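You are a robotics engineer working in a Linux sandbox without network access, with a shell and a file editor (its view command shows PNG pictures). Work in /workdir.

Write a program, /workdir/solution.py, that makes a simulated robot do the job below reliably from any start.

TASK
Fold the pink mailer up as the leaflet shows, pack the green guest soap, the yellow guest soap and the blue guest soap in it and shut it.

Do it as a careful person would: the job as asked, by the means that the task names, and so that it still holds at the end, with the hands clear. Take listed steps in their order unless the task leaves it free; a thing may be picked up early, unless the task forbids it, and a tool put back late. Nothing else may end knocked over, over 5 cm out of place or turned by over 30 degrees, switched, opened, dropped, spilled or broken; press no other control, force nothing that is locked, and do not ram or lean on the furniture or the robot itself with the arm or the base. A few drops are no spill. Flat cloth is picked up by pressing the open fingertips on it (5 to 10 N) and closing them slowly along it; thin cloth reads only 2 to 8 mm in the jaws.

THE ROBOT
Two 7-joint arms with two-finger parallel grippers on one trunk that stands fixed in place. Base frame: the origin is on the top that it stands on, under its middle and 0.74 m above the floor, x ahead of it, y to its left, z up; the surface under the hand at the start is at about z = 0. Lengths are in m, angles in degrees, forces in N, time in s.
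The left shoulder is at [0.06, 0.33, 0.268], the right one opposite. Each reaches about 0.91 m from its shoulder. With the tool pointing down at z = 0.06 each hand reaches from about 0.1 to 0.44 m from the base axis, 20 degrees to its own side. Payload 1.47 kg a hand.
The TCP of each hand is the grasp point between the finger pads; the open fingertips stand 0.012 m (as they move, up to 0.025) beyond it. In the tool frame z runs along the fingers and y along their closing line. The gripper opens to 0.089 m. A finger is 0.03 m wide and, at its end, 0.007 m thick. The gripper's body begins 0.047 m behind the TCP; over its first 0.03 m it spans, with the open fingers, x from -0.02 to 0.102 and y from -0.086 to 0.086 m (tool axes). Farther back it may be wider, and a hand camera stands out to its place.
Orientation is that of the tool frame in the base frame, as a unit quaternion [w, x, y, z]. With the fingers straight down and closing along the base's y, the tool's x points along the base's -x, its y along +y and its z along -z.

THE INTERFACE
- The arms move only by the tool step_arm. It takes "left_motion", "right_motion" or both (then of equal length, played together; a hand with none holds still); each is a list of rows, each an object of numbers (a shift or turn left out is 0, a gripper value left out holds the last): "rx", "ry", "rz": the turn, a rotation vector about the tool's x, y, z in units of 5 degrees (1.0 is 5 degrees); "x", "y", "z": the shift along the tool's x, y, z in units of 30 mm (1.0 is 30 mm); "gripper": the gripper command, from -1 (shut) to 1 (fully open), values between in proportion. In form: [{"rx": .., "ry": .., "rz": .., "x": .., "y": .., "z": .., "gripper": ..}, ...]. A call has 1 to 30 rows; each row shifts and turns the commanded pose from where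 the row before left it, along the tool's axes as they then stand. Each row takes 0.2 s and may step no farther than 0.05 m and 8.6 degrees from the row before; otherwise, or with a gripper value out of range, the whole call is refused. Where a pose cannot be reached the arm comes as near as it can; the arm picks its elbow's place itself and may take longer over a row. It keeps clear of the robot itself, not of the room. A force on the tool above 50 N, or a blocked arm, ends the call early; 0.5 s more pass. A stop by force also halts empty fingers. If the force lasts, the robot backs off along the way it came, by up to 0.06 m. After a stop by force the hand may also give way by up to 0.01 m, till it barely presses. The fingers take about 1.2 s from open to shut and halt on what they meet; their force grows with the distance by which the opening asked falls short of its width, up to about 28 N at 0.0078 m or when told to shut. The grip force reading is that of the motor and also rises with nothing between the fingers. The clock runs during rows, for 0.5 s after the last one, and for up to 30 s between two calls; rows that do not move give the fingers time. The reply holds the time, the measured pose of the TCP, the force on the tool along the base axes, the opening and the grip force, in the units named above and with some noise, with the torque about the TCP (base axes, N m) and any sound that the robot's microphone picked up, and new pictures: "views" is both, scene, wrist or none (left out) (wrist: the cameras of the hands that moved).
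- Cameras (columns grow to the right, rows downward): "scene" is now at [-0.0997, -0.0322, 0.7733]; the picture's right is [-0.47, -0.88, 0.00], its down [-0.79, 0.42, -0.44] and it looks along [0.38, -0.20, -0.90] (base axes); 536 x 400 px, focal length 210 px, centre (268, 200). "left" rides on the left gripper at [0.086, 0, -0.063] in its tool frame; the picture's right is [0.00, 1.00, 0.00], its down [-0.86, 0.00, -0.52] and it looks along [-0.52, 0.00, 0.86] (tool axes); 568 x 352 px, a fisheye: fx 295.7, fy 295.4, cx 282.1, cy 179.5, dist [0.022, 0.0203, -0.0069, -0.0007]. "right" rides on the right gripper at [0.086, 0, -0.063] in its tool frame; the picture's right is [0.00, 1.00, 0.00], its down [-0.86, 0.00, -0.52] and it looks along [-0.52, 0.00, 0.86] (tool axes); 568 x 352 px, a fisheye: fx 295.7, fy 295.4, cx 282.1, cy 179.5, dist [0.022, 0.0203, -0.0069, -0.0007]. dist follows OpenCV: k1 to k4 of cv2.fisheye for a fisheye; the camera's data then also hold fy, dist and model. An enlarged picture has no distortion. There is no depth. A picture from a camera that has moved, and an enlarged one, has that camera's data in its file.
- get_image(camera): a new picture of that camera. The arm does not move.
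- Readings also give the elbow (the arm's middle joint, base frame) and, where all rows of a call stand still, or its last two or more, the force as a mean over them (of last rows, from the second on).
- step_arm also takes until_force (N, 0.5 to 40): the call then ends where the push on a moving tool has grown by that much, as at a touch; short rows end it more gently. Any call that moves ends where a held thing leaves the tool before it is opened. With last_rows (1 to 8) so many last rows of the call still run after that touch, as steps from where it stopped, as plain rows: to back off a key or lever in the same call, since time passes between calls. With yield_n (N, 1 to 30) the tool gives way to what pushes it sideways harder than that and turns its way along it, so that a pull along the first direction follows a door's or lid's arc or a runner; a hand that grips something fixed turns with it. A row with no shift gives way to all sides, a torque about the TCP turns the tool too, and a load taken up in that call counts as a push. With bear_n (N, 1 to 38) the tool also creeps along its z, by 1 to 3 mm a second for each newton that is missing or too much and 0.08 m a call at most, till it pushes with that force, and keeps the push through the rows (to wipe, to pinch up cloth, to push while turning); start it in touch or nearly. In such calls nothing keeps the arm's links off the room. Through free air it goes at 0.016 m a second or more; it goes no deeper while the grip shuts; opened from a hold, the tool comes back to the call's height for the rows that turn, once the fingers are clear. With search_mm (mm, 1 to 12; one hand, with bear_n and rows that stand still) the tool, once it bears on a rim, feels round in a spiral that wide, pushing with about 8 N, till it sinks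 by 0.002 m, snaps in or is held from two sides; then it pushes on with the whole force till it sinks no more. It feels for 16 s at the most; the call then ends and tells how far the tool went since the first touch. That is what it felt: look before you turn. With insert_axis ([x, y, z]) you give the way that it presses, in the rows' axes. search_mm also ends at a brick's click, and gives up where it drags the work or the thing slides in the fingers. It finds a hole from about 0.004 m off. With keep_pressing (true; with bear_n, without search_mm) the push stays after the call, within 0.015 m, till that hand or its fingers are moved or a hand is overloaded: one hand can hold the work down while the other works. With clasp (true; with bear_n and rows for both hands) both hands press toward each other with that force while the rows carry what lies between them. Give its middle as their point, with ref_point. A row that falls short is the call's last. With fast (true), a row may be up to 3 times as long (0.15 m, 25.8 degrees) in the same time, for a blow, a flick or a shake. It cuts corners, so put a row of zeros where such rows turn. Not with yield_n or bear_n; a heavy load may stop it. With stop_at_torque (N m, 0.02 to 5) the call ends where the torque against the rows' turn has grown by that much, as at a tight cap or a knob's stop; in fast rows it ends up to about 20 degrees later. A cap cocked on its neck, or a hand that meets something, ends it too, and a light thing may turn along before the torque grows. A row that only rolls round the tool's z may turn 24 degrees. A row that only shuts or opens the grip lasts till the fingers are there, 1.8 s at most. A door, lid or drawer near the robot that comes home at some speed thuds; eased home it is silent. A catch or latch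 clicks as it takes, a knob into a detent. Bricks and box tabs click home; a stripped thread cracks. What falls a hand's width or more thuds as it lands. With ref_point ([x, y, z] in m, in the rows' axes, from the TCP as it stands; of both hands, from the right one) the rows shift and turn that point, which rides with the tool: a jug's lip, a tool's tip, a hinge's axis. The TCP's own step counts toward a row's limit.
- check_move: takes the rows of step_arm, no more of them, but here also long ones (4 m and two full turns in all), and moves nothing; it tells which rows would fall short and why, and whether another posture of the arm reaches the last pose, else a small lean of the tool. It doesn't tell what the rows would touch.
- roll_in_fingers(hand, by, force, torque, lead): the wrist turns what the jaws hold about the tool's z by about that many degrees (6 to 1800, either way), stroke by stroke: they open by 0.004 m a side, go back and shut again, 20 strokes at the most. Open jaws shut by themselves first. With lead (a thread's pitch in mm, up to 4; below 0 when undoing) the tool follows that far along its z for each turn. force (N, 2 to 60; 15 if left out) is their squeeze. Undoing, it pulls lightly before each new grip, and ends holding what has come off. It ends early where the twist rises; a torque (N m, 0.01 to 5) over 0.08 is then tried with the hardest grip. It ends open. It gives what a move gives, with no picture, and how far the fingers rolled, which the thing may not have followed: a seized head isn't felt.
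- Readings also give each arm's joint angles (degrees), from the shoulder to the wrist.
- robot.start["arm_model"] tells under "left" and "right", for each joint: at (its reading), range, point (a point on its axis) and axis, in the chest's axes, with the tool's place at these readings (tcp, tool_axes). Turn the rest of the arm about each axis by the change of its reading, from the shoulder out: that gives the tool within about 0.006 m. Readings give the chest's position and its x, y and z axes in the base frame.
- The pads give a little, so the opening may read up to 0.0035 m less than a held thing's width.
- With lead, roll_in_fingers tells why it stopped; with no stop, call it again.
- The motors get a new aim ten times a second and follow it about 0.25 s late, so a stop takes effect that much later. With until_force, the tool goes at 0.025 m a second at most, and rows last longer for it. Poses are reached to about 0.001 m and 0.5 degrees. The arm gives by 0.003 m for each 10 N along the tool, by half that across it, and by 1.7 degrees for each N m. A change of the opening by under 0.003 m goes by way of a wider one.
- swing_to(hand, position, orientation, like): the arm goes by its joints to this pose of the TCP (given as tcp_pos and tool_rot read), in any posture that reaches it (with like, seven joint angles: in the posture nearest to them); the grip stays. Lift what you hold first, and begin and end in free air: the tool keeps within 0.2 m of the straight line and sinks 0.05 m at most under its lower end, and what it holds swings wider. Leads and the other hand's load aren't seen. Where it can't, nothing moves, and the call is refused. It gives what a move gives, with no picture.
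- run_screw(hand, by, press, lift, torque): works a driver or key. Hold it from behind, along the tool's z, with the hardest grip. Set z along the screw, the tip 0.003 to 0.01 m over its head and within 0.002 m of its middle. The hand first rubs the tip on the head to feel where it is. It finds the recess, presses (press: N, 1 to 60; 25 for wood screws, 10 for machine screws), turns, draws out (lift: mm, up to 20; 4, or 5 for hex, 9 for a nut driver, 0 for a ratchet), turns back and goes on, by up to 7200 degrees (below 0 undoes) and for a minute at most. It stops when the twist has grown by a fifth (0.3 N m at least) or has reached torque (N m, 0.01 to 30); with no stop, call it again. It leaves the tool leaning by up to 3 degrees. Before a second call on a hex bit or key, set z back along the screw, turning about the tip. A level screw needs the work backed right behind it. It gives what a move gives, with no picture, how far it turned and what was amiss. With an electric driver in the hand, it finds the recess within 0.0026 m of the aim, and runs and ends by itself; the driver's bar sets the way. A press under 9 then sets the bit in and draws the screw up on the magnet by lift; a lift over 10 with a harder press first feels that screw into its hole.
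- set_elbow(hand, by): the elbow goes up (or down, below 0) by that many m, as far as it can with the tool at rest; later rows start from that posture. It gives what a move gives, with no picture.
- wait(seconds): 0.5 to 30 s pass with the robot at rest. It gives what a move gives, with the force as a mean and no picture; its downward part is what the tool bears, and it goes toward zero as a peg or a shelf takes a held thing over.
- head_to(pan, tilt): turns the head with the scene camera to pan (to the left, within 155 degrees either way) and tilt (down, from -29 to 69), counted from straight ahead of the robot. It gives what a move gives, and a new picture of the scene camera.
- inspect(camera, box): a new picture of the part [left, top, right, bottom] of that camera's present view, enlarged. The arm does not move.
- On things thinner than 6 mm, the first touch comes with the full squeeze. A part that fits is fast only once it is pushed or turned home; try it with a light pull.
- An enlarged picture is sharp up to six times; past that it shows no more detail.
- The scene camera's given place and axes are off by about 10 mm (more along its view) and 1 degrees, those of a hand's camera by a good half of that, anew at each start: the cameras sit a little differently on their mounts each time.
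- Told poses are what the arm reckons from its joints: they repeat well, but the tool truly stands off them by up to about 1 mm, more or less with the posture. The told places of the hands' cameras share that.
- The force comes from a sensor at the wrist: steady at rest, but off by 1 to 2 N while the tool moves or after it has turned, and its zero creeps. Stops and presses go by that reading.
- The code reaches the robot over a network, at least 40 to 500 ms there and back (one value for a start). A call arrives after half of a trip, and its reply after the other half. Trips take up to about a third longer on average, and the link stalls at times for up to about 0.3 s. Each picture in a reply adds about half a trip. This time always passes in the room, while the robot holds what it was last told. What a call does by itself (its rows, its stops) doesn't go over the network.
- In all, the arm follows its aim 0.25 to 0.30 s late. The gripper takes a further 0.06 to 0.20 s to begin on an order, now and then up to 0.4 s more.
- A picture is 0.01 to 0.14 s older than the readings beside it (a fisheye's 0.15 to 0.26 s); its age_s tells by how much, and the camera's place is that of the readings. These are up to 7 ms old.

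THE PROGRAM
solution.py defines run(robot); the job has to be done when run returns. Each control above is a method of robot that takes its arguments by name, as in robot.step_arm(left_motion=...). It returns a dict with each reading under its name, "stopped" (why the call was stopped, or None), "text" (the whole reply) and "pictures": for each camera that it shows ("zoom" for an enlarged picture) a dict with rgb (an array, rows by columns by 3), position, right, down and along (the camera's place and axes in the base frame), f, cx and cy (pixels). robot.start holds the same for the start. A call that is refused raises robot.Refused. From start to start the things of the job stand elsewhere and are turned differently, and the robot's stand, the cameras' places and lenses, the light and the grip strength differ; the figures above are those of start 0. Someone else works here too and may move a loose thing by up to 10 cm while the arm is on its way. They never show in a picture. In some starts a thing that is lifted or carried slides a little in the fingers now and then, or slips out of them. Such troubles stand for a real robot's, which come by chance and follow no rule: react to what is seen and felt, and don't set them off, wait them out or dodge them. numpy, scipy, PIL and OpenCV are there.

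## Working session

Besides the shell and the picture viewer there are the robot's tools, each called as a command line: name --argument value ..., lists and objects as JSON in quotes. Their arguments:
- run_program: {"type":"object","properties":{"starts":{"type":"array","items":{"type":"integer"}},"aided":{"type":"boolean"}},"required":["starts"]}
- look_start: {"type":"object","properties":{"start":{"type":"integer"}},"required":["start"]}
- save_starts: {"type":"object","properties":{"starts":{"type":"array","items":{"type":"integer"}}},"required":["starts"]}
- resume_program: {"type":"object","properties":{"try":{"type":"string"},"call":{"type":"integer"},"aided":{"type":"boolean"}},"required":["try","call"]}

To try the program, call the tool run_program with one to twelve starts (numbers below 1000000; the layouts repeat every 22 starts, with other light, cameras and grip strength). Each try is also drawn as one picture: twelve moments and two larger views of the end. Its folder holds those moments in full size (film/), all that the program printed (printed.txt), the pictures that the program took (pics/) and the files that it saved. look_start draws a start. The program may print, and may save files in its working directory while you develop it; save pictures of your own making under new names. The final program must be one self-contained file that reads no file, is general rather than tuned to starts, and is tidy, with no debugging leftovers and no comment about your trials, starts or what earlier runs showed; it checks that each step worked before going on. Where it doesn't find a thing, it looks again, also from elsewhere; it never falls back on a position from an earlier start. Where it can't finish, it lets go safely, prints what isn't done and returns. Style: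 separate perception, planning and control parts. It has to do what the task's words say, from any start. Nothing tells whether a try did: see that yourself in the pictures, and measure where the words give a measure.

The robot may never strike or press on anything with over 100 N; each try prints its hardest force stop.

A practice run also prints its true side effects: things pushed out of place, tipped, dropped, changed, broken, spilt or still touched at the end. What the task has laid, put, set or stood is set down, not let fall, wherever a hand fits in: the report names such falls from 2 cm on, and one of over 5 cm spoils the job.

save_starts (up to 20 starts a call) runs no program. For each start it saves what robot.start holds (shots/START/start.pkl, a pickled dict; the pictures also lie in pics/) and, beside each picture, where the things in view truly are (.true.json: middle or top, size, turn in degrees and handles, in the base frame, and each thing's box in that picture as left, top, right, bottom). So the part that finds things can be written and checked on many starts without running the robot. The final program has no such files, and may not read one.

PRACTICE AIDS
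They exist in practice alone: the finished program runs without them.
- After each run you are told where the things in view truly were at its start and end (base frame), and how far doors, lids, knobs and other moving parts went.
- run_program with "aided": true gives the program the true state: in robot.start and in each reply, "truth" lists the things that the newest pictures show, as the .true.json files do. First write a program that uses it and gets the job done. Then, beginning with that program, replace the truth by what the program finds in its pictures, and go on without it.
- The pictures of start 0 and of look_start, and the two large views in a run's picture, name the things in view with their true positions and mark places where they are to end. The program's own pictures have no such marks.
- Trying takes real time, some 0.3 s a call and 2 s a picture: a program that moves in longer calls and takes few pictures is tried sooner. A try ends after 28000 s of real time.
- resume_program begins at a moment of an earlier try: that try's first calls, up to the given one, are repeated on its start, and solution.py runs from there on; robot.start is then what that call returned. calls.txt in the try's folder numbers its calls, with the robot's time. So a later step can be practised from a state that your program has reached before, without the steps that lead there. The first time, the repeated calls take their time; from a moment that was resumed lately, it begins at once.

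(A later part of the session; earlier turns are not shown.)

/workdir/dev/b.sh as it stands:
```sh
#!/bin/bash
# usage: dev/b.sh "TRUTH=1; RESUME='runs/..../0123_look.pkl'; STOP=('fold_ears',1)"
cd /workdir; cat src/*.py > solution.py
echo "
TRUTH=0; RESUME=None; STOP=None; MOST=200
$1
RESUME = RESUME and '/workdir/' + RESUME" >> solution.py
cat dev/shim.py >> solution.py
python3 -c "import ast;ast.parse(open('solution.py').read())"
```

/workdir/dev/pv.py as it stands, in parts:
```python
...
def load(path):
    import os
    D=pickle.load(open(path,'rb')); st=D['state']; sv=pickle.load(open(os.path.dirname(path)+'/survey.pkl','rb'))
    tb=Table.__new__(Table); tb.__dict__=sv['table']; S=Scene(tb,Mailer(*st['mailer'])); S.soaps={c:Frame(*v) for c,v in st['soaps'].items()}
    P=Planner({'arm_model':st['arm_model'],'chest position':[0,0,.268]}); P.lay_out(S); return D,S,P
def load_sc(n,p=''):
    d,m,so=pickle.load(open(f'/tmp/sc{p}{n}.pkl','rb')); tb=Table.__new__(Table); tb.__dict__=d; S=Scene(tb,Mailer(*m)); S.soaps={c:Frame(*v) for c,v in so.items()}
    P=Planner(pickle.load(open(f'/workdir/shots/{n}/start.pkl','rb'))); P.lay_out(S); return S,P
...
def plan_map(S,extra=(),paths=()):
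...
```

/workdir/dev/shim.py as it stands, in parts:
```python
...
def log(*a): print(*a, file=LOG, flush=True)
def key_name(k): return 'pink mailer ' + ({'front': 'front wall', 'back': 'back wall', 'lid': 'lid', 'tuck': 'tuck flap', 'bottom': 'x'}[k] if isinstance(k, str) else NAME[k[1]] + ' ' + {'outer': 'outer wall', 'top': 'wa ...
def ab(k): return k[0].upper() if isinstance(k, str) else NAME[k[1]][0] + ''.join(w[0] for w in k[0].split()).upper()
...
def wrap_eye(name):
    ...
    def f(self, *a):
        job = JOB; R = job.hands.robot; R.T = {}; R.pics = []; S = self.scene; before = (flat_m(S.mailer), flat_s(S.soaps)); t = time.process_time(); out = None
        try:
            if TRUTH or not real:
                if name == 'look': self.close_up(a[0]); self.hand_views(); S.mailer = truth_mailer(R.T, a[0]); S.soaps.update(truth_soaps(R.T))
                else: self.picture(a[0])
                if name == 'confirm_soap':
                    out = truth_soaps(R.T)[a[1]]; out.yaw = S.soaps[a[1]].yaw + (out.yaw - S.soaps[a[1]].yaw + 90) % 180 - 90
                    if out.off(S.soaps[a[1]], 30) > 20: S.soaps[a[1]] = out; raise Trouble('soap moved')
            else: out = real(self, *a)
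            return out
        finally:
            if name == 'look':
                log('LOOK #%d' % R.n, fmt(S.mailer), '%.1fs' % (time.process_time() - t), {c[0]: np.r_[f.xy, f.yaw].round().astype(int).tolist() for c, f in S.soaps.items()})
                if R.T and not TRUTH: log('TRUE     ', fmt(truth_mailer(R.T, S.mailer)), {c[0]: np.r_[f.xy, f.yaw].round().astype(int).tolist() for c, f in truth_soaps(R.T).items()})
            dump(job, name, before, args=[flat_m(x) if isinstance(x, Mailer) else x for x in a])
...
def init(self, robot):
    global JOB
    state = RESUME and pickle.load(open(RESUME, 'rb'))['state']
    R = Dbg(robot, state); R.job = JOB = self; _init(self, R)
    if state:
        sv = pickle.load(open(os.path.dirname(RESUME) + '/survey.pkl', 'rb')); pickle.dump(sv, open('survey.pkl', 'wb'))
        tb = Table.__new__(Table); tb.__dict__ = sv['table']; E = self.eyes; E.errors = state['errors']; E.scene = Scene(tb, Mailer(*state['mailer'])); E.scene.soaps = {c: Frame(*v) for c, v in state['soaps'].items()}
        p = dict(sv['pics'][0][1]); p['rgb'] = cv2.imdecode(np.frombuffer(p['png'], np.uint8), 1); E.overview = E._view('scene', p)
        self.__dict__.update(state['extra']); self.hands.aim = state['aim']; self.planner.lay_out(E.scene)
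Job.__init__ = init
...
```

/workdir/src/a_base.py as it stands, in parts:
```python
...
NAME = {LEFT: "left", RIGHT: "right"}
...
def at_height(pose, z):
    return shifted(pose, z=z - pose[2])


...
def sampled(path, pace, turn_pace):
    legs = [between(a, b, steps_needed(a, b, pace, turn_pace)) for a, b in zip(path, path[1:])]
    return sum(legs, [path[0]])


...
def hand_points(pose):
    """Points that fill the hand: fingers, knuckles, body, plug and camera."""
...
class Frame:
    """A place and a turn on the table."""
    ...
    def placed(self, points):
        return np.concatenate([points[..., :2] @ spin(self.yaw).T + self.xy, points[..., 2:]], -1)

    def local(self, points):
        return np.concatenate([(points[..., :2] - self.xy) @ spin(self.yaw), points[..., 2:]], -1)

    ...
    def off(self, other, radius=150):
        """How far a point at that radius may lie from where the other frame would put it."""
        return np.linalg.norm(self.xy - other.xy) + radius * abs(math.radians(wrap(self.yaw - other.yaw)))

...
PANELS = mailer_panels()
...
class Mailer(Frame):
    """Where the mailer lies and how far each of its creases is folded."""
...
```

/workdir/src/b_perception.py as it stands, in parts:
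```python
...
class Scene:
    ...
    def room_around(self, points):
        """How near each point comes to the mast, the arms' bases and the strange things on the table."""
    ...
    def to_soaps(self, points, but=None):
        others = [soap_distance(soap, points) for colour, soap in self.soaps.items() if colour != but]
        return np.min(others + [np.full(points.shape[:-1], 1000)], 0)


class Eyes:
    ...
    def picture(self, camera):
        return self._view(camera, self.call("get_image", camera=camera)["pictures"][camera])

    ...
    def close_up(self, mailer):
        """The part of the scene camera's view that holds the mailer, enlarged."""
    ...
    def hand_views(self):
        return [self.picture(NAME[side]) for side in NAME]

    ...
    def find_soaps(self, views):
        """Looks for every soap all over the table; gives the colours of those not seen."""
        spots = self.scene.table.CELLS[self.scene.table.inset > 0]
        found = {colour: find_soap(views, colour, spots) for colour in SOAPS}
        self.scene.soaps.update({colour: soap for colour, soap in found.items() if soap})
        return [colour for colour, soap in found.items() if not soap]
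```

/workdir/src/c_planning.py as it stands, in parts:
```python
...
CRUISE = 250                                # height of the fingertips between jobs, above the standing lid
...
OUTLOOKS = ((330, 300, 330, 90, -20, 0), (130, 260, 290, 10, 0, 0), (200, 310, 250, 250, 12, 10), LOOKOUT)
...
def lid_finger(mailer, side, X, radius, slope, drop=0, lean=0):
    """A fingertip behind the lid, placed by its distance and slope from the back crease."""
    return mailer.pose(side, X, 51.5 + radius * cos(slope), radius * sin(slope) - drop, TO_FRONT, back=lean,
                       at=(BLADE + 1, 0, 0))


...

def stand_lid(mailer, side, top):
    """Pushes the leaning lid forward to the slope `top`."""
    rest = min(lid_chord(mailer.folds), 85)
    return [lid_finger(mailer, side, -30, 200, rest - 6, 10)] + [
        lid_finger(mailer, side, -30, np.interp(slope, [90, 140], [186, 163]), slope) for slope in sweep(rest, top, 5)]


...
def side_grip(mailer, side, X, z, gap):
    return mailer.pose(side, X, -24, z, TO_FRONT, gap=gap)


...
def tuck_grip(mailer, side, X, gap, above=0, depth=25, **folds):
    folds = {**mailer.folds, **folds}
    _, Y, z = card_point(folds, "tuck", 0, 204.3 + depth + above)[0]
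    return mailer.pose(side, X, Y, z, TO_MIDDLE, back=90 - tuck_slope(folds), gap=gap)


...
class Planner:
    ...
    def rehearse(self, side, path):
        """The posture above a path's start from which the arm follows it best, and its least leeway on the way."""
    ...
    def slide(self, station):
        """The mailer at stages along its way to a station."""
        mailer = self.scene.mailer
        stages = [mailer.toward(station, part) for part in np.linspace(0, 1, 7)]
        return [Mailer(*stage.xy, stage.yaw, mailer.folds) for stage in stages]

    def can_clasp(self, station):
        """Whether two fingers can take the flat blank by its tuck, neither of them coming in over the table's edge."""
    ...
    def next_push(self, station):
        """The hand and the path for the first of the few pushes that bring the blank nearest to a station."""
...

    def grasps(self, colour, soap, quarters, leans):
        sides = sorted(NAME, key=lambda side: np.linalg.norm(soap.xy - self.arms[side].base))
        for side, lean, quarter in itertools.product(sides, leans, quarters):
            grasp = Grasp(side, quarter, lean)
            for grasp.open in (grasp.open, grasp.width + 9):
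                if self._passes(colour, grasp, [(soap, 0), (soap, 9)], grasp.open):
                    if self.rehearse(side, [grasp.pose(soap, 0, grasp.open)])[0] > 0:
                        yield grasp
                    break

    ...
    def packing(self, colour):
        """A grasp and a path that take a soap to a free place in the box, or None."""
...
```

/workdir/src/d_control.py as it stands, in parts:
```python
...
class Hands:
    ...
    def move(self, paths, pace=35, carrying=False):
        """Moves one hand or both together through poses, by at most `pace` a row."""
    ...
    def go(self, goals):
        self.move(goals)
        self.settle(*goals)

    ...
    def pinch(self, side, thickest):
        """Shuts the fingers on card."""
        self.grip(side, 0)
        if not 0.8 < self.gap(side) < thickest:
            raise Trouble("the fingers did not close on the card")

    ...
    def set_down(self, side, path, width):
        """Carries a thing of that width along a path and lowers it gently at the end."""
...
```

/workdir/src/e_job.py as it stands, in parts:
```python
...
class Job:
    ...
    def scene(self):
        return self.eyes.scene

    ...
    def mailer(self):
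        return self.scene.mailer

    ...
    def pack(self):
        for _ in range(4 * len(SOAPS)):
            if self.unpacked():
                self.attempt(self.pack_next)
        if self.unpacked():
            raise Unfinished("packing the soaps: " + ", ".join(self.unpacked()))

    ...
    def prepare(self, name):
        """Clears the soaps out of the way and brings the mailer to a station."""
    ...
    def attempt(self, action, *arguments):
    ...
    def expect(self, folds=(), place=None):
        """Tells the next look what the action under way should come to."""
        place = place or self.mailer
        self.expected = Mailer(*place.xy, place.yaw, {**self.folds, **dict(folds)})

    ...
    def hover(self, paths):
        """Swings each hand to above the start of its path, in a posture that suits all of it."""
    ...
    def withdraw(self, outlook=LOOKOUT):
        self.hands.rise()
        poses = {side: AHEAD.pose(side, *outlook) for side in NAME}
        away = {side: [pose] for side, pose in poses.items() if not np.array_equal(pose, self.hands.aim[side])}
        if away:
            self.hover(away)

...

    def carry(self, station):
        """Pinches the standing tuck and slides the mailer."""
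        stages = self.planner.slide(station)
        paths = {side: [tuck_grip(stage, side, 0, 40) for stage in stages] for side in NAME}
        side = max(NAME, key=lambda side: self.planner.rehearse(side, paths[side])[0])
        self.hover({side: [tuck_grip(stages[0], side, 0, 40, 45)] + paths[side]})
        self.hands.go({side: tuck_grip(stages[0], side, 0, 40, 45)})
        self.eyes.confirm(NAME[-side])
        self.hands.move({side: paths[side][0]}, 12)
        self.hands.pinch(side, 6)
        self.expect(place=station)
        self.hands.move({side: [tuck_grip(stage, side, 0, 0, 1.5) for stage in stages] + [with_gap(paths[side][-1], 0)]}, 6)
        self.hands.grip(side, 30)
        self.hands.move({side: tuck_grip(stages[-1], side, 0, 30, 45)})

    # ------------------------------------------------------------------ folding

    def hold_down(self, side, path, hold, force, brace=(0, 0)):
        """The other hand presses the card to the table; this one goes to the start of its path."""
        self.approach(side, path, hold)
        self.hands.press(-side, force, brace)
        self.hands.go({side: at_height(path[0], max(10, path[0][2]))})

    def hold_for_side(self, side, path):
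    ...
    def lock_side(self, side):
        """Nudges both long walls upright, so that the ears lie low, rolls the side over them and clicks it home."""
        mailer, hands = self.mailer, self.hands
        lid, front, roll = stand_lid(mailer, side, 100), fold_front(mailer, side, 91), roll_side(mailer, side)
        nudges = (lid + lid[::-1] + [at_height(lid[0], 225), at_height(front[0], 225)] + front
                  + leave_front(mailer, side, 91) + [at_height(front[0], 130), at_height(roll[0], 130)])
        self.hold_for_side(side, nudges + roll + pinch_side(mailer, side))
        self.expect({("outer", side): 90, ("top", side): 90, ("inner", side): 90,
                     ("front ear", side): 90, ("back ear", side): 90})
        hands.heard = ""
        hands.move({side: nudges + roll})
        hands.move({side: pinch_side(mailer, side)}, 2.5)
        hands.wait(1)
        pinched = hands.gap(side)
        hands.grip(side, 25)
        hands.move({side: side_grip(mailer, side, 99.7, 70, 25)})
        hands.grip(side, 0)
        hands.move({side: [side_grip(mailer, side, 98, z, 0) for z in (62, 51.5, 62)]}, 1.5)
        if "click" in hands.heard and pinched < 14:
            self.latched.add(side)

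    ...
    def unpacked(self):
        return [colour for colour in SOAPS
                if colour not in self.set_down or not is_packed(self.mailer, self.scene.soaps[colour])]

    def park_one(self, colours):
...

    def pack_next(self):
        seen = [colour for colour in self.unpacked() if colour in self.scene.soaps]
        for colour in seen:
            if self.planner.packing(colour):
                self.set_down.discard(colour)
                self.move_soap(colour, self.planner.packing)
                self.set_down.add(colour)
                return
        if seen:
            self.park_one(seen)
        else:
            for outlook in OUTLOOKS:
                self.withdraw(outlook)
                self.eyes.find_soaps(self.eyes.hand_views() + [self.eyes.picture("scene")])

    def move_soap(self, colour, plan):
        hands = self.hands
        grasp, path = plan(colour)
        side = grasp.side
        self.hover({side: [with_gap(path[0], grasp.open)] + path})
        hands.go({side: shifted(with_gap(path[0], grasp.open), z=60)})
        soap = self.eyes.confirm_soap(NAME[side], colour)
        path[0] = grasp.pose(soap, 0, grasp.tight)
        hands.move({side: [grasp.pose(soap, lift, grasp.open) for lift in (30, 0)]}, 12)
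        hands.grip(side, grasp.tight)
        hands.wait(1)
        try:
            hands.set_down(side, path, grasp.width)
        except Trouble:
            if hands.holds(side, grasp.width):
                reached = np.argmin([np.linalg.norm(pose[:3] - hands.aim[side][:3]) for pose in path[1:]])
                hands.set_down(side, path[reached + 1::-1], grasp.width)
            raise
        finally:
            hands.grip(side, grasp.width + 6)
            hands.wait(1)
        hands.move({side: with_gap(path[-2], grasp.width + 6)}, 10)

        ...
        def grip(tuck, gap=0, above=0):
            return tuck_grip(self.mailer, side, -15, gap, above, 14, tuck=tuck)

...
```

```bash
cd /workdir && cat > /tmp/t3.py <<'EOF'
exec(open('dev/pv.py').read())
ims=[]
for n in (3,5,12):
    S,P=load_sc(n,'p'); st=P.stations['flat']; print(n)
    _f=P.is_free; L=[]
    def f(side,path,margin=4):
        points = np.vstack([hand_points(pose) for pose in sampled([at_height(path[0], CRUISE), *path], 40, 20)])
        L.append((side,path[0][:4].round().tolist(),path[-1][:4].round().tolist(),round(S.room_around(points).min()),round(S.to_soaps(points).min()),np.round(P.rehearse(side,path)[0]))); return _f(side,path,margin)
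    P.is_free=f
    for k in range(8):
        L.clear()
        if P.can_clasp(st): print('  clasp ok'); break
        print('    clasp',L); L.clear()
        t=time.time()
        try: s,path=P.next_push(st)
        except Trouble as e: print(e,*L[:12],sep='\n'); ims.append(plan_map(S)[80:480,200:600]); break
        ims.append(plan_map(S,paths=[path])[80:480,200:600])
        tu=Frame(*path[-1][:2],S.mailer.yaw+path[-1][3]-path[1][3]); S.mailer=Mailer(*tu.placed(-S.mailer.local(path[1][:2])),tu.yaw); print('  push',s,path[0][:2].round(),path[-1][:2].round(),S.mailer.xy.round(),round(S.mailer.yaw),round(time.time()-t,1),len(L))
ims+=[ims[0]*0]*(-len(ims)%4)
cv2.imwrite('/tmp/m.png',np.vstack([np.hstack(ims[i:i+4]) for i in range(0,len(ims),4)]))
EOF
python3 /tmp/t3.py | cut -c1-250
```

```text
3
    clasp [(-1, [-73.0, 60.0, 0.0, 2.0], [328.0, 92.0, 0.0, 180.0], -32, 151, np.float64(-51.0))]
  push -1 [228.  14.] [259. 106.] [135. 224.] 110 0.1 1
    clasp [(-1, [-39.0, 51.0, 0.0, 20.0], [328.0, 92.0, 0.0, 180.0], -46, 188, np.float64(-44.0))]
  push -1 [143.  25.] [270. 113.] [154. 273.] 142 0.3 1
    clasp [(-1, [96.0, 35.0, 0.0, 52.0], [328.0, 92.0, 0.0, 180.0], -3, 247, np.float64(-15.0))]
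there is no room to turn the blank
5
    clasp [(-1, [-102.0, -159.0, 0.0, -19.0], [330.0, 112.0, 0.0, -180.0], -14, 95, np.float64(-128.0))]
  push -1 [144.  66.] [205.  39.] [ 153. -151.] 59 0.5 5
    clasp [(-1, [-90.0, -123.0, 0.0, -31.0], [330.0, 112.0, 0.0, -180.0], -22, 99, np.float64(-103.0))]
  push -1 [199.  43.] [274. -18.] [ 162. -182.] 40 0.1 1
    clasp [(-1, [-59.0, -76.0, 0.0, -50.0], [330.0, 112.0, 0.0, -180.0], -36, 110, np.float64(-51.0))]
there is no room to turn the blank
12
    clasp [(-1, [294.0, 354.0, 0.0, -149.0], [323.0, 92.0, 0.0, -180.0], 26, 131, np.float64(19.0)), (1, [400.0, 180.0, 0.0, 211.0], [323.0, -112.0, 0.0, 180.0], -8, 103, np.float64(31.0))]
  push -1 [355. 330.] [319. 325.] [139. 135.] -54 0.7 1
    clasp [(-1, [262.0, 348.0, 0.0, -144.0], [323.0, 92.0, 0.0, -180.0], 0, 130, np.float64(-3.0))]
  push -1 [200. -55.] [336.  22.] [187. 151.] -25 0.7 1
    clasp [(-1, [188.0, 396.0, 0.0, -115.0], [323.0, 92.0, 0.0, -180.0], -38, 108, np.float64(-46.0))]
  push -1 [343. 369.] [303. 156.] [67. 46.] -54 0.7 1
    clasp [(-1, [187.0, 259.0, 0.0, -144.0], [323.0, 92.0, 0.0, -180.0], -24, 215, np.float64(-51.0))]
  push 1 [250. 241.] [215. 232.] [51. 29.] -50 0.9 9
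    clasp [(-1, [156.0, 250.0, 0.0, -140.0], [323.0, 92.0, 0.0, -180.0], -41, 234, np.float64(-inf))]
  push -1 [285. 160.] [254. 101.] [10.  8.] -58 0.9 11
    clasp [(-1, [146.0, 212.0, 0.0, -148.0], [323.0, 92.0, 0.0, -180.0], -20, 269, np.float64(-51.0))]
  push -1 [253.  41.] [242.  76.] [ 8. 12.] -52 0.9 13
    clasp [(-1, [120.0, 229.0, 0.0, -142.0], [323.0, 92.0, 0.0, -180.0], -48, 265, np.float64(-inf))]
  push -1 [246.  71.] [231. 104.] [ 5. 15.] -46 0.0 1
    clasp [(-1, [93.0, 243.0, 0.0, -136.0], [323.0, 92.0, 0.0, -180.0], -75, 260, np.float64(-565.0))]
there is no room to turn the blank
```

```bash
cd /workdir && python3 - <<'EOF'
p='src/e_job.py'; s=open(p).read()
s=s.replace('''            if self.unpacked():
                self.attempt(self.pack_next)
''','''            sides = {self.planner.nearer_side(soap) for colour, soap in self.scene.soaps.items() if colour in self.unpacked()}
            if sides:
                side = min(sides, key=lambda side: self.mailer.off(self.planner.stations[side]))
                self.prepare(side)
                self.attempt(self.pack_next, side)
            elif self.unpacked():
                self.attempt(self.seek_soaps)
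''')
a=s.index("    def pack_next(self"); b=s.index("    def move_soap")
s=s[:a]+'''    def pack_next(self, side):
        near = [colour for colour, soap in self.scene.soaps.items()
                if colour in self.unpacked() and self.planner.nearer_side(soap) == side]
        for colour in near:
            if self.planner.packing(colour):
                self.set_down.discard(colour)
                self.move_soap(colour, self.planner.packing)
                self.set_down.add(colour)
                return
        self.park_one(near)

    def seek_soaps(self):
        for outlook in OUTLOOKS:
            self.withdraw(outlook)
            self.eyes.find_soaps(self.eyes.hand_views() + [self.eyes.picture("scene")])

'''+s[b:]
a=s.index("    def carry(self"); b=s.index("    # ------------------------------------------------------------------ folding")
s=s[:a]+'''    def carry(self, station):
        """Slides the mailer by a finished side wall, or by the standing tuck while there is none."""
        hands, stages = self.hands, self.planner.slide(station)

        def grips(side, mailers, gap, above=0):
            return [side_grip(mailer, side, 99.7, 30 + above, gap) if self.latched else tuck_grip(mailer, side, 0, gap, above)
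                    for mailer in mailers]

        side = max(self.latched or NAME, key=lambda side: self.planner.rehearse(side, grips(side, stages, 36))[0])
        self.hover({side: grips(side, stages[:1], 36, 45) + grips(side, stages, 36)})
        hands.go({side: grips(side, stages[:1], 36, 45)})
        self.eyes.confirm(NAME[-side])
        hands.move({side: grips(side, stages[:1], 36)}, 12)
        hands.pinch(side, 14)
        self.expect(place=station)
        hands.move({side: grips(side, stages, 0, 1.5) + grips(side, stages[-1:], 0)}, 6)
        hands.grip(side, 30)
        hands.move({side: grips(side, stages[-1:], 30, 45)})

'''+s[b:]
open(p,'w').write(s)
p='src/c_planning.py'; s=open(p).read()
s=s.replace('''    def grasps(self, colour, soap, quarters, leans):
        sides = sorted(NAME, key=lambda side: np.linalg.norm(soap.xy - self.arms[side].base))
''','''    def nearer_side(self, place):
        return min(NAME, key=lambda side: np.linalg.norm(place.xy - self.arms[side].base))

    def grasps(self, colour, soap, quarters, leans):
        sides = [self.nearer_side(soap)] + [-self.nearer_side(soap)] * (abs(soap.xy[1]) < 200).item()
''')
open(p,'w').write(s)
EOF
dev/b.sh "TRUTH=1; RESUME='runs/065_start16/0253_look.pkl'; MOST=40"
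```

```text
(no output)
```

resume_program --try "065_start16" --call 253 --aided true

```text
start 16: the program ran to its end; ended at 852 s after 147 calls; force stops 0; side effects: none; picture: runs/066_start16/film.png
truly, at the start (base frame, m): pink mailer middle [0.143, -0.045, 0.002], turned -88.0 degrees; green guest soap middle [0.342, 0.171, 0.01], turned -135.0 degrees; pink mailer inside top [0.147, -0.045, 0.003], turned -88.0 degrees; yellow guest soap middle [0.182, 0.256, 0.01], turned 6.0 degrees; blue guest soap middle [0.217, -0.326, 0.01], turned 120.0 degrees; mailer leaflet middle [0.503, -0.093, 0.133], turned -92.0 degrees; coffee soap bar middle [0.378, 0.33, 0.029], turned -92.0 degrees; pink mailer right lid wing middle [0.303, -0.15, 0.002], turned to 0.0 degrees (shut 90.0, open 0.0); pink mailer left lid wing middle [0.294, 0.072, 0.002], turned to 0.0 degrees (shut 90.0, open 0.0); pink mailer right back ear middle [0.225, -0.164, 0.002], turned to 0.0 degrees (shut 90.0, open 0.0); pink mailer tuck flap middle [0.371, -0.036, 0.002], turned to -0.0 degrees (shut 90.0, open 0.0); pink mailer lid middle [0.298, -0.039, 0.002], turned to -0.0 degrees (shut 90.0, open 0.0); pink mailer back wall middle [0.222, -0.042, 0.002], turned to -0.0 degrees (shut 90.0, open 0.0); pink mailer left back ear middle [0.215, 0.08, 0.002], turned to 0.0 degrees (shut 90.0, open 0.0); pink mailer right outer wall middle [0.149, -0.175, 0.002], turned to -0.0 degrees (shut 90.0, open 0.0); pink mailer right wall top middle [0.15, -0.205, 0.002], turned to 0.0 degrees (shut 90.0, open 0.0)
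truly, at the end (base frame, m): pink mailer middle [0.252, -0.055, 0.002], turned -90.0 degrees; green guest soap middle [0.272, 0.356, 0.01], turned 13.0 degrees; pink mailer inside top [0.256, -0.055, 0.003], turned -90.0 degrees; yellow guest soap middle [0.277, 0.455, 0.01], turned -162.0 degrees; blue guest soap middle [0.229, -0.391, 0.01], turned 160.0 degrees; pink mailer tuck flap middle [0.324, -0.055, 0.176], turned to 0.6 degrees (shut 90.0, open 0.0); pink mailer right lid wing middle [0.319, -0.166, 0.104], turned to 0.0 degrees (shut 90.0, open 0.0); pink mailer left lid wing middle [0.318, 0.056, 0.104], turned to 0.0 degrees (shut 90.0, open 0.0); pink mailer lid middle [0.319, -0.055, 0.103], turned to 7.2 degrees (shut 90.0, open 0.0); pink mailer right back ear middle [0.313, -0.177, 0.025], turned to -9.9 degrees (shut 90.0, open 0.0); coffee soap bar middle [0.378, 0.33, 0.029], turned -92.0 degrees; pink mailer right front ear middle [0.193, -0.177, 0.026], turned to -12.3 degrees (shut 90.0, open 0.0); pink mailer right inner wall middle [0.252, -0.244, 0.002], turned to -0.0 degrees (shut 90.0, open 0.0); pink mailer right wall top middle [0.252, -0.215, 0.002], turned to 0.2 degrees (shut 90.0, open 0.0); pink mailer right outer wall middle [0.252, -0.185, 0.002], turned to -0.0 degrees (shut 90.0, open 0.0); mailer leaflet middle [0.503, -0.093, 0.133], turned -92.0 degrees
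truly, parts that move: pink mailer right lid wing turns from 90 (shut) to 0 (open) degrees: 0 at the start, 0 to 0 on the way, 0 at the end; pink mailer left lid wing turns from 90 (shut) to 0 (open) degrees: 0 at the start, 0 to 0 on the way, 0 at the end; pink mailer right back ear turns from 90 (shut) to 0 (open) degrees: 0 at the start, -22.3 to 0 on the way, -9.9 at the end; pink mailer tuck flap turns from 90 (shut) to 0 (open) degrees: -0 at the start, -0 to 3.6 on the way, 0.6 at the end; pink mailer lid turns from 90 (shut) to 0 (open) degrees: -0 at the start, -0 to 18.6 on the way, 7.2 at the end; pink mailer back wall turns from 90 (shut) to 0 (open) degrees: -0 at the start, -0 to 145.6 on the way, 78.1 at the end; pink mailer left back ear turns from 90 (shut) to 0 (open) degrees: 0 at the start, -22.3 to 165.4 on the way, 97 at the end; pink mailer right outer wall turns from 90 (shut) to 0 (open) degrees: -0 at the start, -0 to 0.1 on the way, -0 at the end
lock side: it found no way there; nothing moved
lock side: it found no way there; nothing moved
lock side: it found no way there; nothing moved
Not done, nor anything after it: locking the left side.
```

```bash
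cd /workdir && cat > dev/l.sh <<'EOF'
#!/bin/bash
# usage: l.sh RUN  [from to]
f=$(ls -d /workdir/runs/$1*|head -1)/log.txt
if [ -z "$2" ]; then grep -v '^  #' $f | sed "s/ [0-9.]*s {.*//; s/ {.*//" | cut -c1-220; grep 'stopped\|REFUSED\|short' $f | cut -c1-260 | head -20
else awk -v a=$2 -v b=$3 '{n=$0; sub(/^[^#]*#/,"",n); n+=0; if(n>=a&&n<=b) print}' $f | sed "s/ [0-9.]*s {.*//" | cut -c1-220; fi
EOF
chmod +x dev/l.sh; dev/l.sh 066; dev/l.sh 066 254 345
```

```text
ACT #253 lift_front [1]
LOOK #273 (240,-11,-89.8) F=24 B=68 L=7
ACT #273 fold_front [1]
LOOK #293 (238,-10,-89.0) F=87 B=68 L=7 lFE=-12 rFE=-12
ACT #293 carry [[255.0, -55.0]]
LOOK #308 (255,-55,-90.0) F=87 B=68 L=7 lFE=-12 rFE=-12
ACT #308 fold_back [1]
LOOK #327 (254,-52,-89.7) F=87 B=87 L=8 lFE=-12 lBE=-12 rFE=-12 rBE=-10
ACT #327 fold_ears [-1]
LOOK #354 (253,-54,-89.7) F=87 B=87 L=7 lFE=95 lBE=95 rFE=-12 rBE=-10
ACT #354 lift_side [-1]
LOOK #375 (252,-55,-90.0) F=87 B=87 L=7 lFE=95 lBE=95 lO=28 rFE=-12 rBE=-10
ACT #375 lock_side [-1]
TROUBLE it found no way there; nothing moved [('lock_side', 1571), ('hold_for_side', 1507), ('hold_down', 1496), ('approach', 1425), ('hover', 1414), ('swing', 1170), ('call', 1142)]
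LOOK #383 (252,-55,-90.0) F=87 B=87 L=7 lFE=95 lBE=95 lO=28 rFE=-12 rBE=-10
ACT #383 lock_side [-1]
TROUBLE it found no way there; nothing moved [('lock_side', 1571), ('hold_for_side', 1507), ('hold_down', 1496), ('approach', 1425), ('hover', 1414), ('swing', 1170), ('call', 1142)]
LOOK #391 (252,-55,-90.0) F=87 B=87 L=7 lFE=95 lBE=95 lO=28 rFE=-12 rBE=-10
ACT #391 lock_side [-1]
TROUBLE it found no way there; nothing moved [('lock_side', 1571), ('hold_for_side', 1507), ('hold_down', 1496), ('approach', 1425), ('hover', 1414), ('swing', 1170), ('call', 1142)]
LOOK #399 (252,-55,-90.0) F=87 B=87 L=7 lFE=95 lBE=95 lO=28 rFE=-12 rBE=-10
  #378 REFUSED swing_to it found no way there; nothing moved
  #386 REFUSED swing_to it found no way there; nothing moved
  #394 REFUSED swing_to it found no way there; nothing moved
  #254 step_ t476 l[-253.9,65.5,330.0] F[-2,0,2] g0.0 r[225.9,63.7,330.3] F[0,1,0] g27.9 
  #255 swing t480 l[-253.9,65.5,330.0] F[-2,0,2] g0.0 r[75.4,-126.2,249.7] F[0,1,0] g27.9 
  #256 swing t483 l[74.4,11.6,249.6] F[-2,0,2] g0.0 r[75.5,-125.9,249.9] F[0,1,0] g27.9 
  #257 step_ t485 l[74.4,12.4,56.4] F[-2,0,2] g0.0 r[75.5,-125.9,249.9] F[0,1,0] g27.9 
  #259 step_ t487 l[73.7,11.9,11.6] F[-2,-1,2] g0.0 r[75.5,-125.9,249.9] F[0,1,0] g27.9 
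  #260 step_ t490 l[74.7,12.1,2.5] F[-6,-2,13] g0.0 r[75.5,-125.9,249.9] F[0,1,0] g27.9 
  #261 step_ t492 l[74.8,12.2,2.3] F[-5,-2,26] g0.0 r[75.5,-126.0,249.9] F[0,1,0] g27.9 
  #262 step_ t494 l[74.8,12.2,2.3] F[-3,-1,28] g0.0 r[75.5,-126.0,249.9] F[0,1,0] g27.9 
  #263 step_ t496 l[74.8,12.2,2.3] F[-3,-1,29] g0.0 r[75.4,-126.2,10.2] F[1,1,0] g27.9 
  #264 step_ t500 l[74.8,12.2,2.3] F[-3,-1,28] g0.0 r[74.9,-126.1,0.0] F[2,0,7] g28.5 
  #265 step_ t502 l[74.8,12.3,2.3] F[-3,-1,28] g0.0 r[74.6,-120.2,0.1] F[0,-8,5] g27.9 
  #266 step_ t508 l[75.1,15.5,2.3] F[-2,3,27] g0.0 r[74.0,-123.1,15.9] F[0,1,0] g27.9 
  #267 step_ t511 l[67.6,9.0,250.1] F[-1,0,1] g0.0 r[73.8,-122.9,250.2] F[0,1,0] g27.9 
  #268 swing t515 l[-254.3,64.4,329.5] F[-2,0,2] g0.0 r[74.1,-122.9,250.3] F[0,1,0] g27.9 
  #269 step_ t517 l[-254.1,64.5,329.6] F[-2,0,2] g0.0 r[74.1,-122.9,250.7] F[0,1,0] g0.0 
  #270 swing t520 l[-254.1,64.6,329.6] F[-2,0,2] g0.0 r[226.3,64.0,330.2] F[-1,1,1] g0.0 
LOOK #273 (240,-11,-89.8) F=24 B=68 L=7
ACT #273 fold_front [1]
  #274 swing t525 l[-251.1,64.7,329.6] F[-2,0,2] g0.0 r[70.4,-124.3,250.0] F[0,1,0] g0.0 
  #275 step_ t526 l[-250.5,65.4,327.8] F[-2,0,2] g83.1 r[70.3,-123.1,250.0] F[0,1,0] g0.0 
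  #276 swing t530 l[-44.7,16.0,249.9] F[0,-1,0] g88.8 r[70.3,-123.1,249.9] F[0,1,0] g0.0 
  #277 step_ t532 l[-45.0,15.4,57.2] F[1,0,0] g88.8 r[70.3,-123.1,250.0] F[0,1,0] g0.0 
  #279 step_ t533 l[-44.9,16.1,11.8] F[1,0,0] g88.8 r[70.3,-123.1,250.0] F[0,0,0] g0.0 
  #280 step_ t537 l[-44.1,16.2,3.6] F[-4,-4,20] g89.1 r[70.3,-123.2,250.0] F[0,1,0] g0.0 
  #281 step_ t538 l[-44.2,16.1,3.6] F[-2,3,21] g89.1 r[70.3,-123.2,250.0] F[0,1,0] g0.0 
  #282 step_ t539 l[-44.4,16.1,3.5] F[-3,3,30] g89.1 r[70.3,-123.2,250.0] F[0,0,0] g0.0 
  #283 step_ t542 l[-44.3,16.0,3.5] F[-3,3,30] g89.1 r[69.6,-124.0,10.4] F[0,0,0] g0.0 
  #284 step_ t547 l[-44.5,16.5,3.5] F[-4,4,29] g89.7 r[71.4,-29.5,28.3] F[4,-11,13] g0.0 
  #285 wait t578 l[-44.5,16.7,3.4] F[-3,3,29] g89.7 r[71.2,-27.9,27.0] F[3,-6,7] g0.0 
  #286 step_ t580 l[-44.5,16.6,3.4] F[-3,4,29] g89.7 r[70.3,-86.1,75.0] F[0,1,0] g0.0 
  #287 step_ t584 l[-49.3,9.9,249.9] F[1,-1,0] g88.8 r[70.2,-85.6,250.1] F[0,0,1] g0.0 
  #288 step_ t585 l[-49.5,10.2,249.2] F[0,0,-1] g7.5 r[70.2,-85.6,249.8] F[0,1,0] g0.0 
  #289 swing t588 l[-250.9,65.0,330.0] F[-2,0,2] g0.0 r[70.2,-85.7,249.8] F[0,1,0] g0.0 
  #290 swing t592 l[-250.7,65.0,330.0] F[-2,0,1] g0.0 r[228.9,64.5,330.2] F[-1,1,1] g0.0 
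LOOK #293 (238,-10,-89.0) F=87 B=68 L=7 lFE=-12 rFE=-12
ACT #293 carry [[255.0, -55.0]]
  #294 step_ t595 l[-248.7,71.0,330.0] F[-2,0,1] g0.0 r[230.7,63.6,330.0] F[0,1,1] g36.0 
  #295 swing t598 l[-248.6,70.9,329.9] F[-2,0,1] g0.0 r[0.8,113.3,249.6] F[0,1,0] g36.0 
  #296 step_ t600 l[-248.6,70.9,329.9] F[-2,0,1] g0.0 r[-0.3,113.3,215.6] F[0,1,0] g36.0 
  #298 step_ t602 l[-248.6,70.9,329.9] F[-2,0,2] g0.0 r[-0.1,102.5,171.8] F[0,0,0] g36.0 
  #299 step_ t603 l[-248.6,70.9,329.9] F[-2,0,2] g0.0 r[0.2,102.6,171.7] F[0,1,0] g2.7 
  #300 step_ t607 l[-248.6,70.9,329.9] F[-2,0,2] g0.0 r[46.6,119.0,171.8] F[0,1,1] g2.7 
  #301 step_ t608 l[-248.6,70.9,329.9] F[-2,0,1] g0.0 r[46.4,118.7,171.6] F[0,1,0] g30.0 
  #302 step_ t610 l[-248.6,70.9,329.9] F[-2,0,1] g0.0 r[47.3,130.0,215.4] F[0,1,1] g30.0 
  #303 step_ t611 l[-248.6,70.9,329.9] F[-2,0,1] g0.0 r[47.3,129.0,250.4] F[0,1,0] g30.0 
  #304 step_ t613 l[-248.6,70.9,329.9] F[-2,0,1] g0.0 r[47.1,129.1,250.7] F[0,1,0] g0.0 
  #305 swing t615 l[-248.6,70.9,329.8] F[-2,0,2] g0.0 r[231.8,63.4,330.1] F[0,1,1] g0.0 
LOOK #308 (255,-55,-90.0) F=87 B=68 L=7 lFE=-12 rFE=-12
ACT #308 fold_back [1]
  #309 swing t620 l[-199.4,9.9,249.6] F[1,0,-1] g0.0 r[184.7,50.4,330.0] F[0,1,0] g0.0 
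  #310 swing t624 l[-199.5,10.0,249.7] F[0,0,0] g0.0 r[-30.4,144.1,249.8] F[0,1,0] g0.0 
  #311 step_ t626 l[-199.5,10.2,57.1] F[0,0,0] g0.0 r[-30.0,144.0,249.9] F[0,1,0] g0.0 
  #313 step_ t627 l[-199.7,10.1,11.7] F[0,0,0] g0.0 r[-30.0,144.0,249.9] F[0,1,0] g0.0 
  #314 step_ t631 l[-200.4,10.1,2.3] F[-4,-5,16] g0.0 r[-29.9,144.0,249.9] F[0,1,0] g0.0 
  #315 step_ t632 l[-200.3,10.1,2.3] F[-2,-1,18] g0.0 r[-29.9,144.0,249.9] F[0,1,0] g0.0 
  #316 step_ t634 l[-200.4,10.1,2.2] F[-1,-3,24] g0.0 r[-29.9,144.0,249.9] F[0,1,0] g0.0 
  #317 step_ t635 l[-200.4,10.1,2.2] F[-1,-3,24] g0.0 r[-30.8,143.8,175.0] F[0,1,0] g0.0 
  #318 step_ t636 l[-200.4,10.1,2.2] F[-1,-3,24] g0.0 r[-29.5,143.9,175.2] F[0,1,0] g0.0 
  #319 step_ t642 l[-200.3,10.3,2.2] F[-1,-3,24] g0.0 r[-30.0,32.1,32.0] F[4,6,15] g0.0 
  #320 wait t673 l[-200.2,10.4,2.2] F[-1,-3,24] g0.0 r[-30.2,29.2,28.5] F[1,3,9] g0.0 
  #321 step_ t679 l[-200.2,10.4,2.2] F[-1,-3,24] g0.0 r[-29.1,120.9,178.4] F[0,1,0] g0.0 
  #322 step_ t682 l[-204.1,6.1,250.4] F[1,-1,0] g0.0 r[-29.2,120.4,250.0] F[0,1,0] g0.0 
  #323 swing t685 l[-204.0,6.3,250.5] F[0,0,0] g0.0 r[184.7,50.8,330.1] F[0,1,0] g0.0 
  #324 swing t689 l[-295.0,49.8,329.8] F[-2,0,2] g0.0 r[184.7,49.9,330.3] F[0,1,1] g0.0 
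LOOK #327 (254,-52,-89.7) F=87 B=87 L=8 lFE=-12 lBE=-12 rFE=-12 rBE=-10
ACT #327 fold_ears [-1]
  #328 step_ t692 l[-292.2,52.6,329.7] F[-2,0,2] g0.0 r[187.6,50.7,326.9] F[0,1,0] g80.4 
  #329 swing t696 l[-292.2,52.6,329.8] F[-2,0,2] g0.0 r[75.5,-20.1,250.0] F[0,1,0] g88.8 
  #330 swing t699 l[-167.7,86.1,249.5] F[-1,1,1] g0.0 r[75.4,-19.9,250.2] F[0,1,0] g88.8 
  #331 step_ t701 l[-167.9,86.1,249.9] F[-1,1,1] g0.0 r[76.5,-20.1,57.8] F[0,1,0] g88.8 
  #332 step_ t702 l[-167.9,86.1,249.8] F[-1,1,1] g0.0 r[75.9,-19.4,56.0] F[1,1,0] g88.8 
  #333 step_ t703 l[-167.9,86.1,249.8] F[-1,1,1] g0.0 r[75.3,-20.4,57.6] F[0,1,0] g88.8 
  #335 step_ t705 l[-167.9,86.1,249.8] F[-1,1,0] g0.0 r[75.5,-20.4,12.6] F[0,1,0] g88.8 
  #336 step_ t708 l[-168.0,86.1,249.8] F[-1,1,0] g0.0 r[74.9,-20.1,2.2] F[2,-3,13] g89.1 
  #337 step_ t710 l[-168.0,86.1,249.8] F[-1,1,0] g0.0 r[74.7,-20.0,2.1] F[3,2,16] g89.1 
  #338 step_ t711 l[-168.0,86.1,249.8] F[-1,1,0] g0.0 r[75.0,-20.0,2.0] F[1,-1,23] g89.1 
  #339 step_ t713 l[-168.2,86.1,60.7] F[-1,1,1] g0.0 r[75.1,-20.0,2.0] F[1,-1,22] g89.1 
  #340 step_ t722 l[-165.5,15.3,39.9] F[1,-1,0] g0.0 r[75.0,-19.9,1.9] F[1,-1,22] g89.1 
  #341 step_ t727 l[-67.4,31.6,17.4] F[1,-1,0] g0.0 r[75.1,-19.9,1.8] F[1,0,22] g89.1 
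  #342 wait t733 l[-67.5,31.5,17.5] F[1,-1,0] g0.0 r[75.1,-19.9,1.8] F[1,0,22] g89.1 
  #343 step_ t736 l[-125.1,-0.1,90.5] F[1,0,0] g0.0 r[75.1,-19.8,1.8] F[2,1,22] g89.1 
  #344 step_ t742 l[-73.5,-22.5,10.8] F[0,0,0] g0.0 r[75.1,-19.8,1.8] F[1,0,22] g89.7 
  #345 step_ t744 l[-66.9,-30.1,11.0] F[0,1,0] g0.0 r[75.1,-19.8,1.8] F[1,0,22] g89.7 
```

```bash
cd /workdir && grep -n "def restore" -A16 dev/p*.py | cut -c1-220; python3 - <<'EOF'
p='src/c_planning.py'; s=open(p).read()
s=s.replace("def stand_lid(mailer, side, top):","def stand_lid(mailer, side, top, X=-30):").replace("[lid_finger(mailer, side, -30, 200, rest - 6, 10)]","[lid_finger(mailer, side, X, 200, rest - 6, 10)]").replace("lid_finger(mailer, side, -30, np.interp(slope, [90, 140]","lid_finger(mailer, side, X, np.interp(slope, [90, 140]")
open(p,'w').write(s)
p='src/e_job.py'; s=open(p).read()
s=s.replace("stand_lid(mailer, side, 100)","stand_lid(mailer, side, 100, 40)")
open(p,'w').write(s)
p='dev/shim.py'; s=open(p).read()
s=s.replace("if name == 'look': self.close_up(a[0]); self.hand_views(); S.mailer","if name == 'look': self.close_up(a[0]); self.hand_views(); self.picture('scene'); log('   unseen', [ab(k) for k in PANELS if key_name(k) not in R.T][1:]); S.mailer")
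open(p,'w').write(s)
EOF
python3 -c "
import pickle
D=pickle.load(open('runs/066_start16/0375_look.pkl','rb')); print(list(D['truth']))"
dev/b.sh "TRUTH=1; RESUME='runs/066_start16/0375_look.pkl'; MOST=40"; sed -i 's/self.planner.lay_out(E.scene)$/self.planner.lay_out(E.scene); R.act = "resume"; E.look(E.scene.mailer)/' dev/shim.py;  dev/b.sh "TRUTH=1; RESUME='runs/066_start16/0375_look.pkl'; MOST=40"
```

```text
dev/p3.py:21:def restore(H,B,s):
dev/p3.py-22-    tip=lambda r,a:B.pose(s,60,51.5+r*cos(a),r*sin(a),O2,at=(15,0,0))
dev/p3.py-23-    H.move({s:[at_z(H.aim[s],230),tip(245,65),tip(185,62)]}); H.move({s:[tip(185,a) for a in np.r_[66:100:4,100]]}); show(H,B,'lid'); tr(H,cams=('scene','left'))
dev/p3.py-24-    H.move({s:[tip(185,a) for a in np.r_[96:80:-4]]+[tip(230,82)]})
dev/p3.py-25-    f=lambda Y,z:B.pose(s,70,Y-15,z,O2)
dev/p3.py-26-    H.move({s:[f(-75,230),f(-75,42)]}); H.move({s:f(-50,42)},pace=5); show(H,B,'fw'); tr(H,cams=('scene',NAME[s])); H.move({s:[f(-58,42),f(-70,42),f(-70,80)]})
dev/p3.py-27-def side_lift(H,B,s):
dev/p3.py-28-    E=Edge(B,s,(103.2,-29),(1,0),(0,-1),111,O2,0,PAD,30)
dev/p3.py-29-    over(H,{s:up(E.pose(0,-5),10)},z=80); joints(H)
dev/p3.py-30-    pry(H,B,s,E,3.5,0,60,8,dbg=True)
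dev/p3.py-31-    H.move({s:[E.pose(a,1,-1,7,0) for a in np.r_[64:96:5]]}); show(H,B,'95'); tr(H,cams=('scene',NAME[s]))
dev/p3.py-32-    H.move({s:[E.pose(a,1,-1,7,0) for a in np.r_[88:40:-8]]+[E.pose(42,-15,-1,0,0)]})
dev/p3.py-33-def roll_point(b,r=43):
dev/p3.py-34-    t=(b-90)/2
dev/p3.py-35-    return 103.2-7*sin(t)+r*cos(b)+1.5*sin(b),54.5+7*cos(t)+r*sin(b)-1.5*cos(b)
dev/p3.py-36-def side_roll(H,B,s,Y=-10):
dev/p3.py-37-    G=50
--
dev/p3.py:105:def restore(H,B,s):
dev/p3.py-106-    tip=lambda r,a:B.pose(s,60,51.5+r*cos(a),r*sin(a),O2,at=(15,0,0))
dev/p3.py-107-    H.move({s:[at_z(H.aim[s],230),tip(245,65),tip(185,62)]}); H.move({s:[tip(185,a) for a in np.r_[66:100:4,100]]})
dev/p3.py-108-    H.move({s:[tip(185,a) for a in np.r_[96:80:-4]]+[tip(230,82)]})
dev/p3.py-109-    f=lambda Y,z:B.pose(s,70,Y-15,z,O2)
dev/p3.py-110-    H.move({s:[f(-75,230),f(-75,42)]}); H.move({s:f(-50,42)},pace=5); H.move({s:[f(-58,42),f(-70,42),f(-70,120)]})
dev/p3.py-111-def touch(H,poses,level=0):
dev/p3.py-112-    H.move({s:[at_z(p,level+z) for z in np.r_[6,4,3,2.4:-2.1:-0.4]] for s,p in poses.items()})
dev/p3.py-113-    return {s:H.measured(s)[2]-level for s in poses}
['pink mailer', 'green guest soap', 'pink mailer inside', 'yellow guest soap', 'blue guest soap', 'pink mailer tuck flap', 'pink mailer right lid wing', 'pink mailer left lid wing', 'pink mailer lid', 'pink mailer right back ear', 'coffee soap bar', 'pink mailer right front ear', 'pink mailer right inner wall', 'pink mailer right wall top', 'pink mailer right outer wall', 'mailer leaflet']
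```

resume_program --try "066_start16" --call 375 --aided true

```text
start 16: the program ran to its end; ended at 1016 s after 84 calls; force stops 0; side effects: none; picture: runs/067_start16/film.png
truly, at the start (base frame, m): pink mailer middle [0.143, -0.045, 0.002], turned -88.0 degrees; green guest soap middle [0.342, 0.171, 0.01], turned -135.0 degrees; pink mailer inside top [0.147, -0.045, 0.003], turned -88.0 degrees; yellow guest soap middle [0.182, 0.256, 0.01], turned 6.0 degrees; blue guest soap middle [0.217, -0.326, 0.01], turned 120.0 degrees; mailer leaflet middle [0.503, -0.093, 0.133], turned -92.0 degrees; coffee soap bar middle [0.378, 0.33, 0.029], turned -92.0 degrees; pink mailer right lid wing middle [0.303, -0.15, 0.002], turned to 0.0 degrees (shut 90.0, open 0.0); pink mailer left lid wing middle [0.294, 0.072, 0.002], turned to 0.0 degrees (shut 90.0, open 0.0); pink mailer right back ear middle [0.225, -0.164, 0.002], turned to 0.0 degrees (shut 90.0, open 0.0); pink mailer tuck flap middle [0.371, -0.036, 0.002], turned to -0.0 degrees (shut 90.0, open 0.0); pink mailer lid middle [0.298, -0.039, 0.002], turned to -0.0 degrees (shut 90.0, open 0.0); pink mailer back wall middle [0.222, -0.042, 0.002], turned to -0.0 degrees (shut 90.0, open 0.0); pink mailer left back ear middle [0.215, 0.08, 0.002], turned to 0.0 degrees (shut 90.0, open 0.0); pink mailer right outer wall middle [0.149, -0.175, 0.002], turned to -0.0 degrees (shut 90.0, open 0.0); pink mailer right wall top middle [0.15, -0.205, 0.002], turned to 0.0 degrees (shut 90.0, open 0.0)
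truly, at the end (base frame, m): pink mailer middle [0.247, -0.057, 0.002], turned -90.0 degrees; green guest soap middle [0.272, 0.356, 0.01], turned 13.0 degrees; pink mailer inside top [0.251, -0.057, 0.003], turned -90.0 degrees; yellow guest soap middle [0.277, 0.455, 0.01], turned -162.0 degrees; blue guest soap middle [0.229, -0.391, 0.01], turned 160.0 degrees; pink mailer tuck flap middle [0.291, -0.056, 0.177], turned to 1.3 degrees (shut 90.0, open 0.0); pink mailer right lid wing middle [0.297, -0.168, 0.105], turned to 0.0 degrees (shut 90.0, open 0.0); pink mailer lid middle [0.297, -0.056, 0.104], turned to 7.6 degrees (shut 90.0, open 0.0); pink mailer left lid wing middle [0.296, 0.055, 0.105], turned to 0.0 degrees (shut 90.0, open 0.0); pink mailer right back ear middle [0.304, -0.178, 0.026], turned to -9.7 degrees (shut 90.0, open 0.0); coffee soap bar middle [0.378, 0.33, 0.029], turned -92.0 degrees; pink mailer right front ear middle [0.19, -0.179, 0.026], turned to -12.2 degrees (shut 90.0, open 0.0); pink mailer right inner wall middle [0.248, -0.246, 0.002], turned to -0.0 degrees (shut 90.0, open 0.0); pink mailer right wall top middle [0.248, -0.217, 0.002], turned to 0.2 degrees (shut 90.0, open 0.0); pink mailer right outer wall middle [0.247, -0.187, 0.002], turned to 0.0 degrees (shut 90.0, open 0.0); mailer leaflet middle [0.503, -0.093, 0.133], turned -92.0 degrees
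truly, parts that move: pink mailer right lid wing turns from 90 (shut) to 0 (open) degrees: 0 at the start, 0 to 0 on the way, 0 at the end; pink mailer left lid wing turns from 90 (shut) to 0 (open) degrees: 0 at the start, 0 to 0 on the way, 0 at the end; pink mailer right back ear turns from 90 (shut) to 0 (open) degrees: 0 at the start, -22.3 to 0 on the way, -9.7 at the end; pink mailer tuck flap turns from 90 (shut) to 0 (open) degrees: -0 at the start, -0 to 1.3 on the way, 1.3 at the end; pink mailer lid turns from 90 (shut) to 0 (open) degrees: -0 at the start, -0 to 7.7 on the way, 7.6 at the end; pink mailer back wall turns from 90 (shut) to 0 (open) degrees: -0 at the start, -0 to 145.6 on the way, 87.1 at the end; pink mailer left back ear turns from 90 (shut) to 0 (open) degrees: 0 at the start, -22.3 to 165.4 on the way, 96.9 at the end; pink mailer right outer wall turns from 90 (shut) to 0 (open) degrees: -0 at the start, -0 to 0.1 on the way, 0 at the end
Not done, nor anything after it: locking the left side.
```

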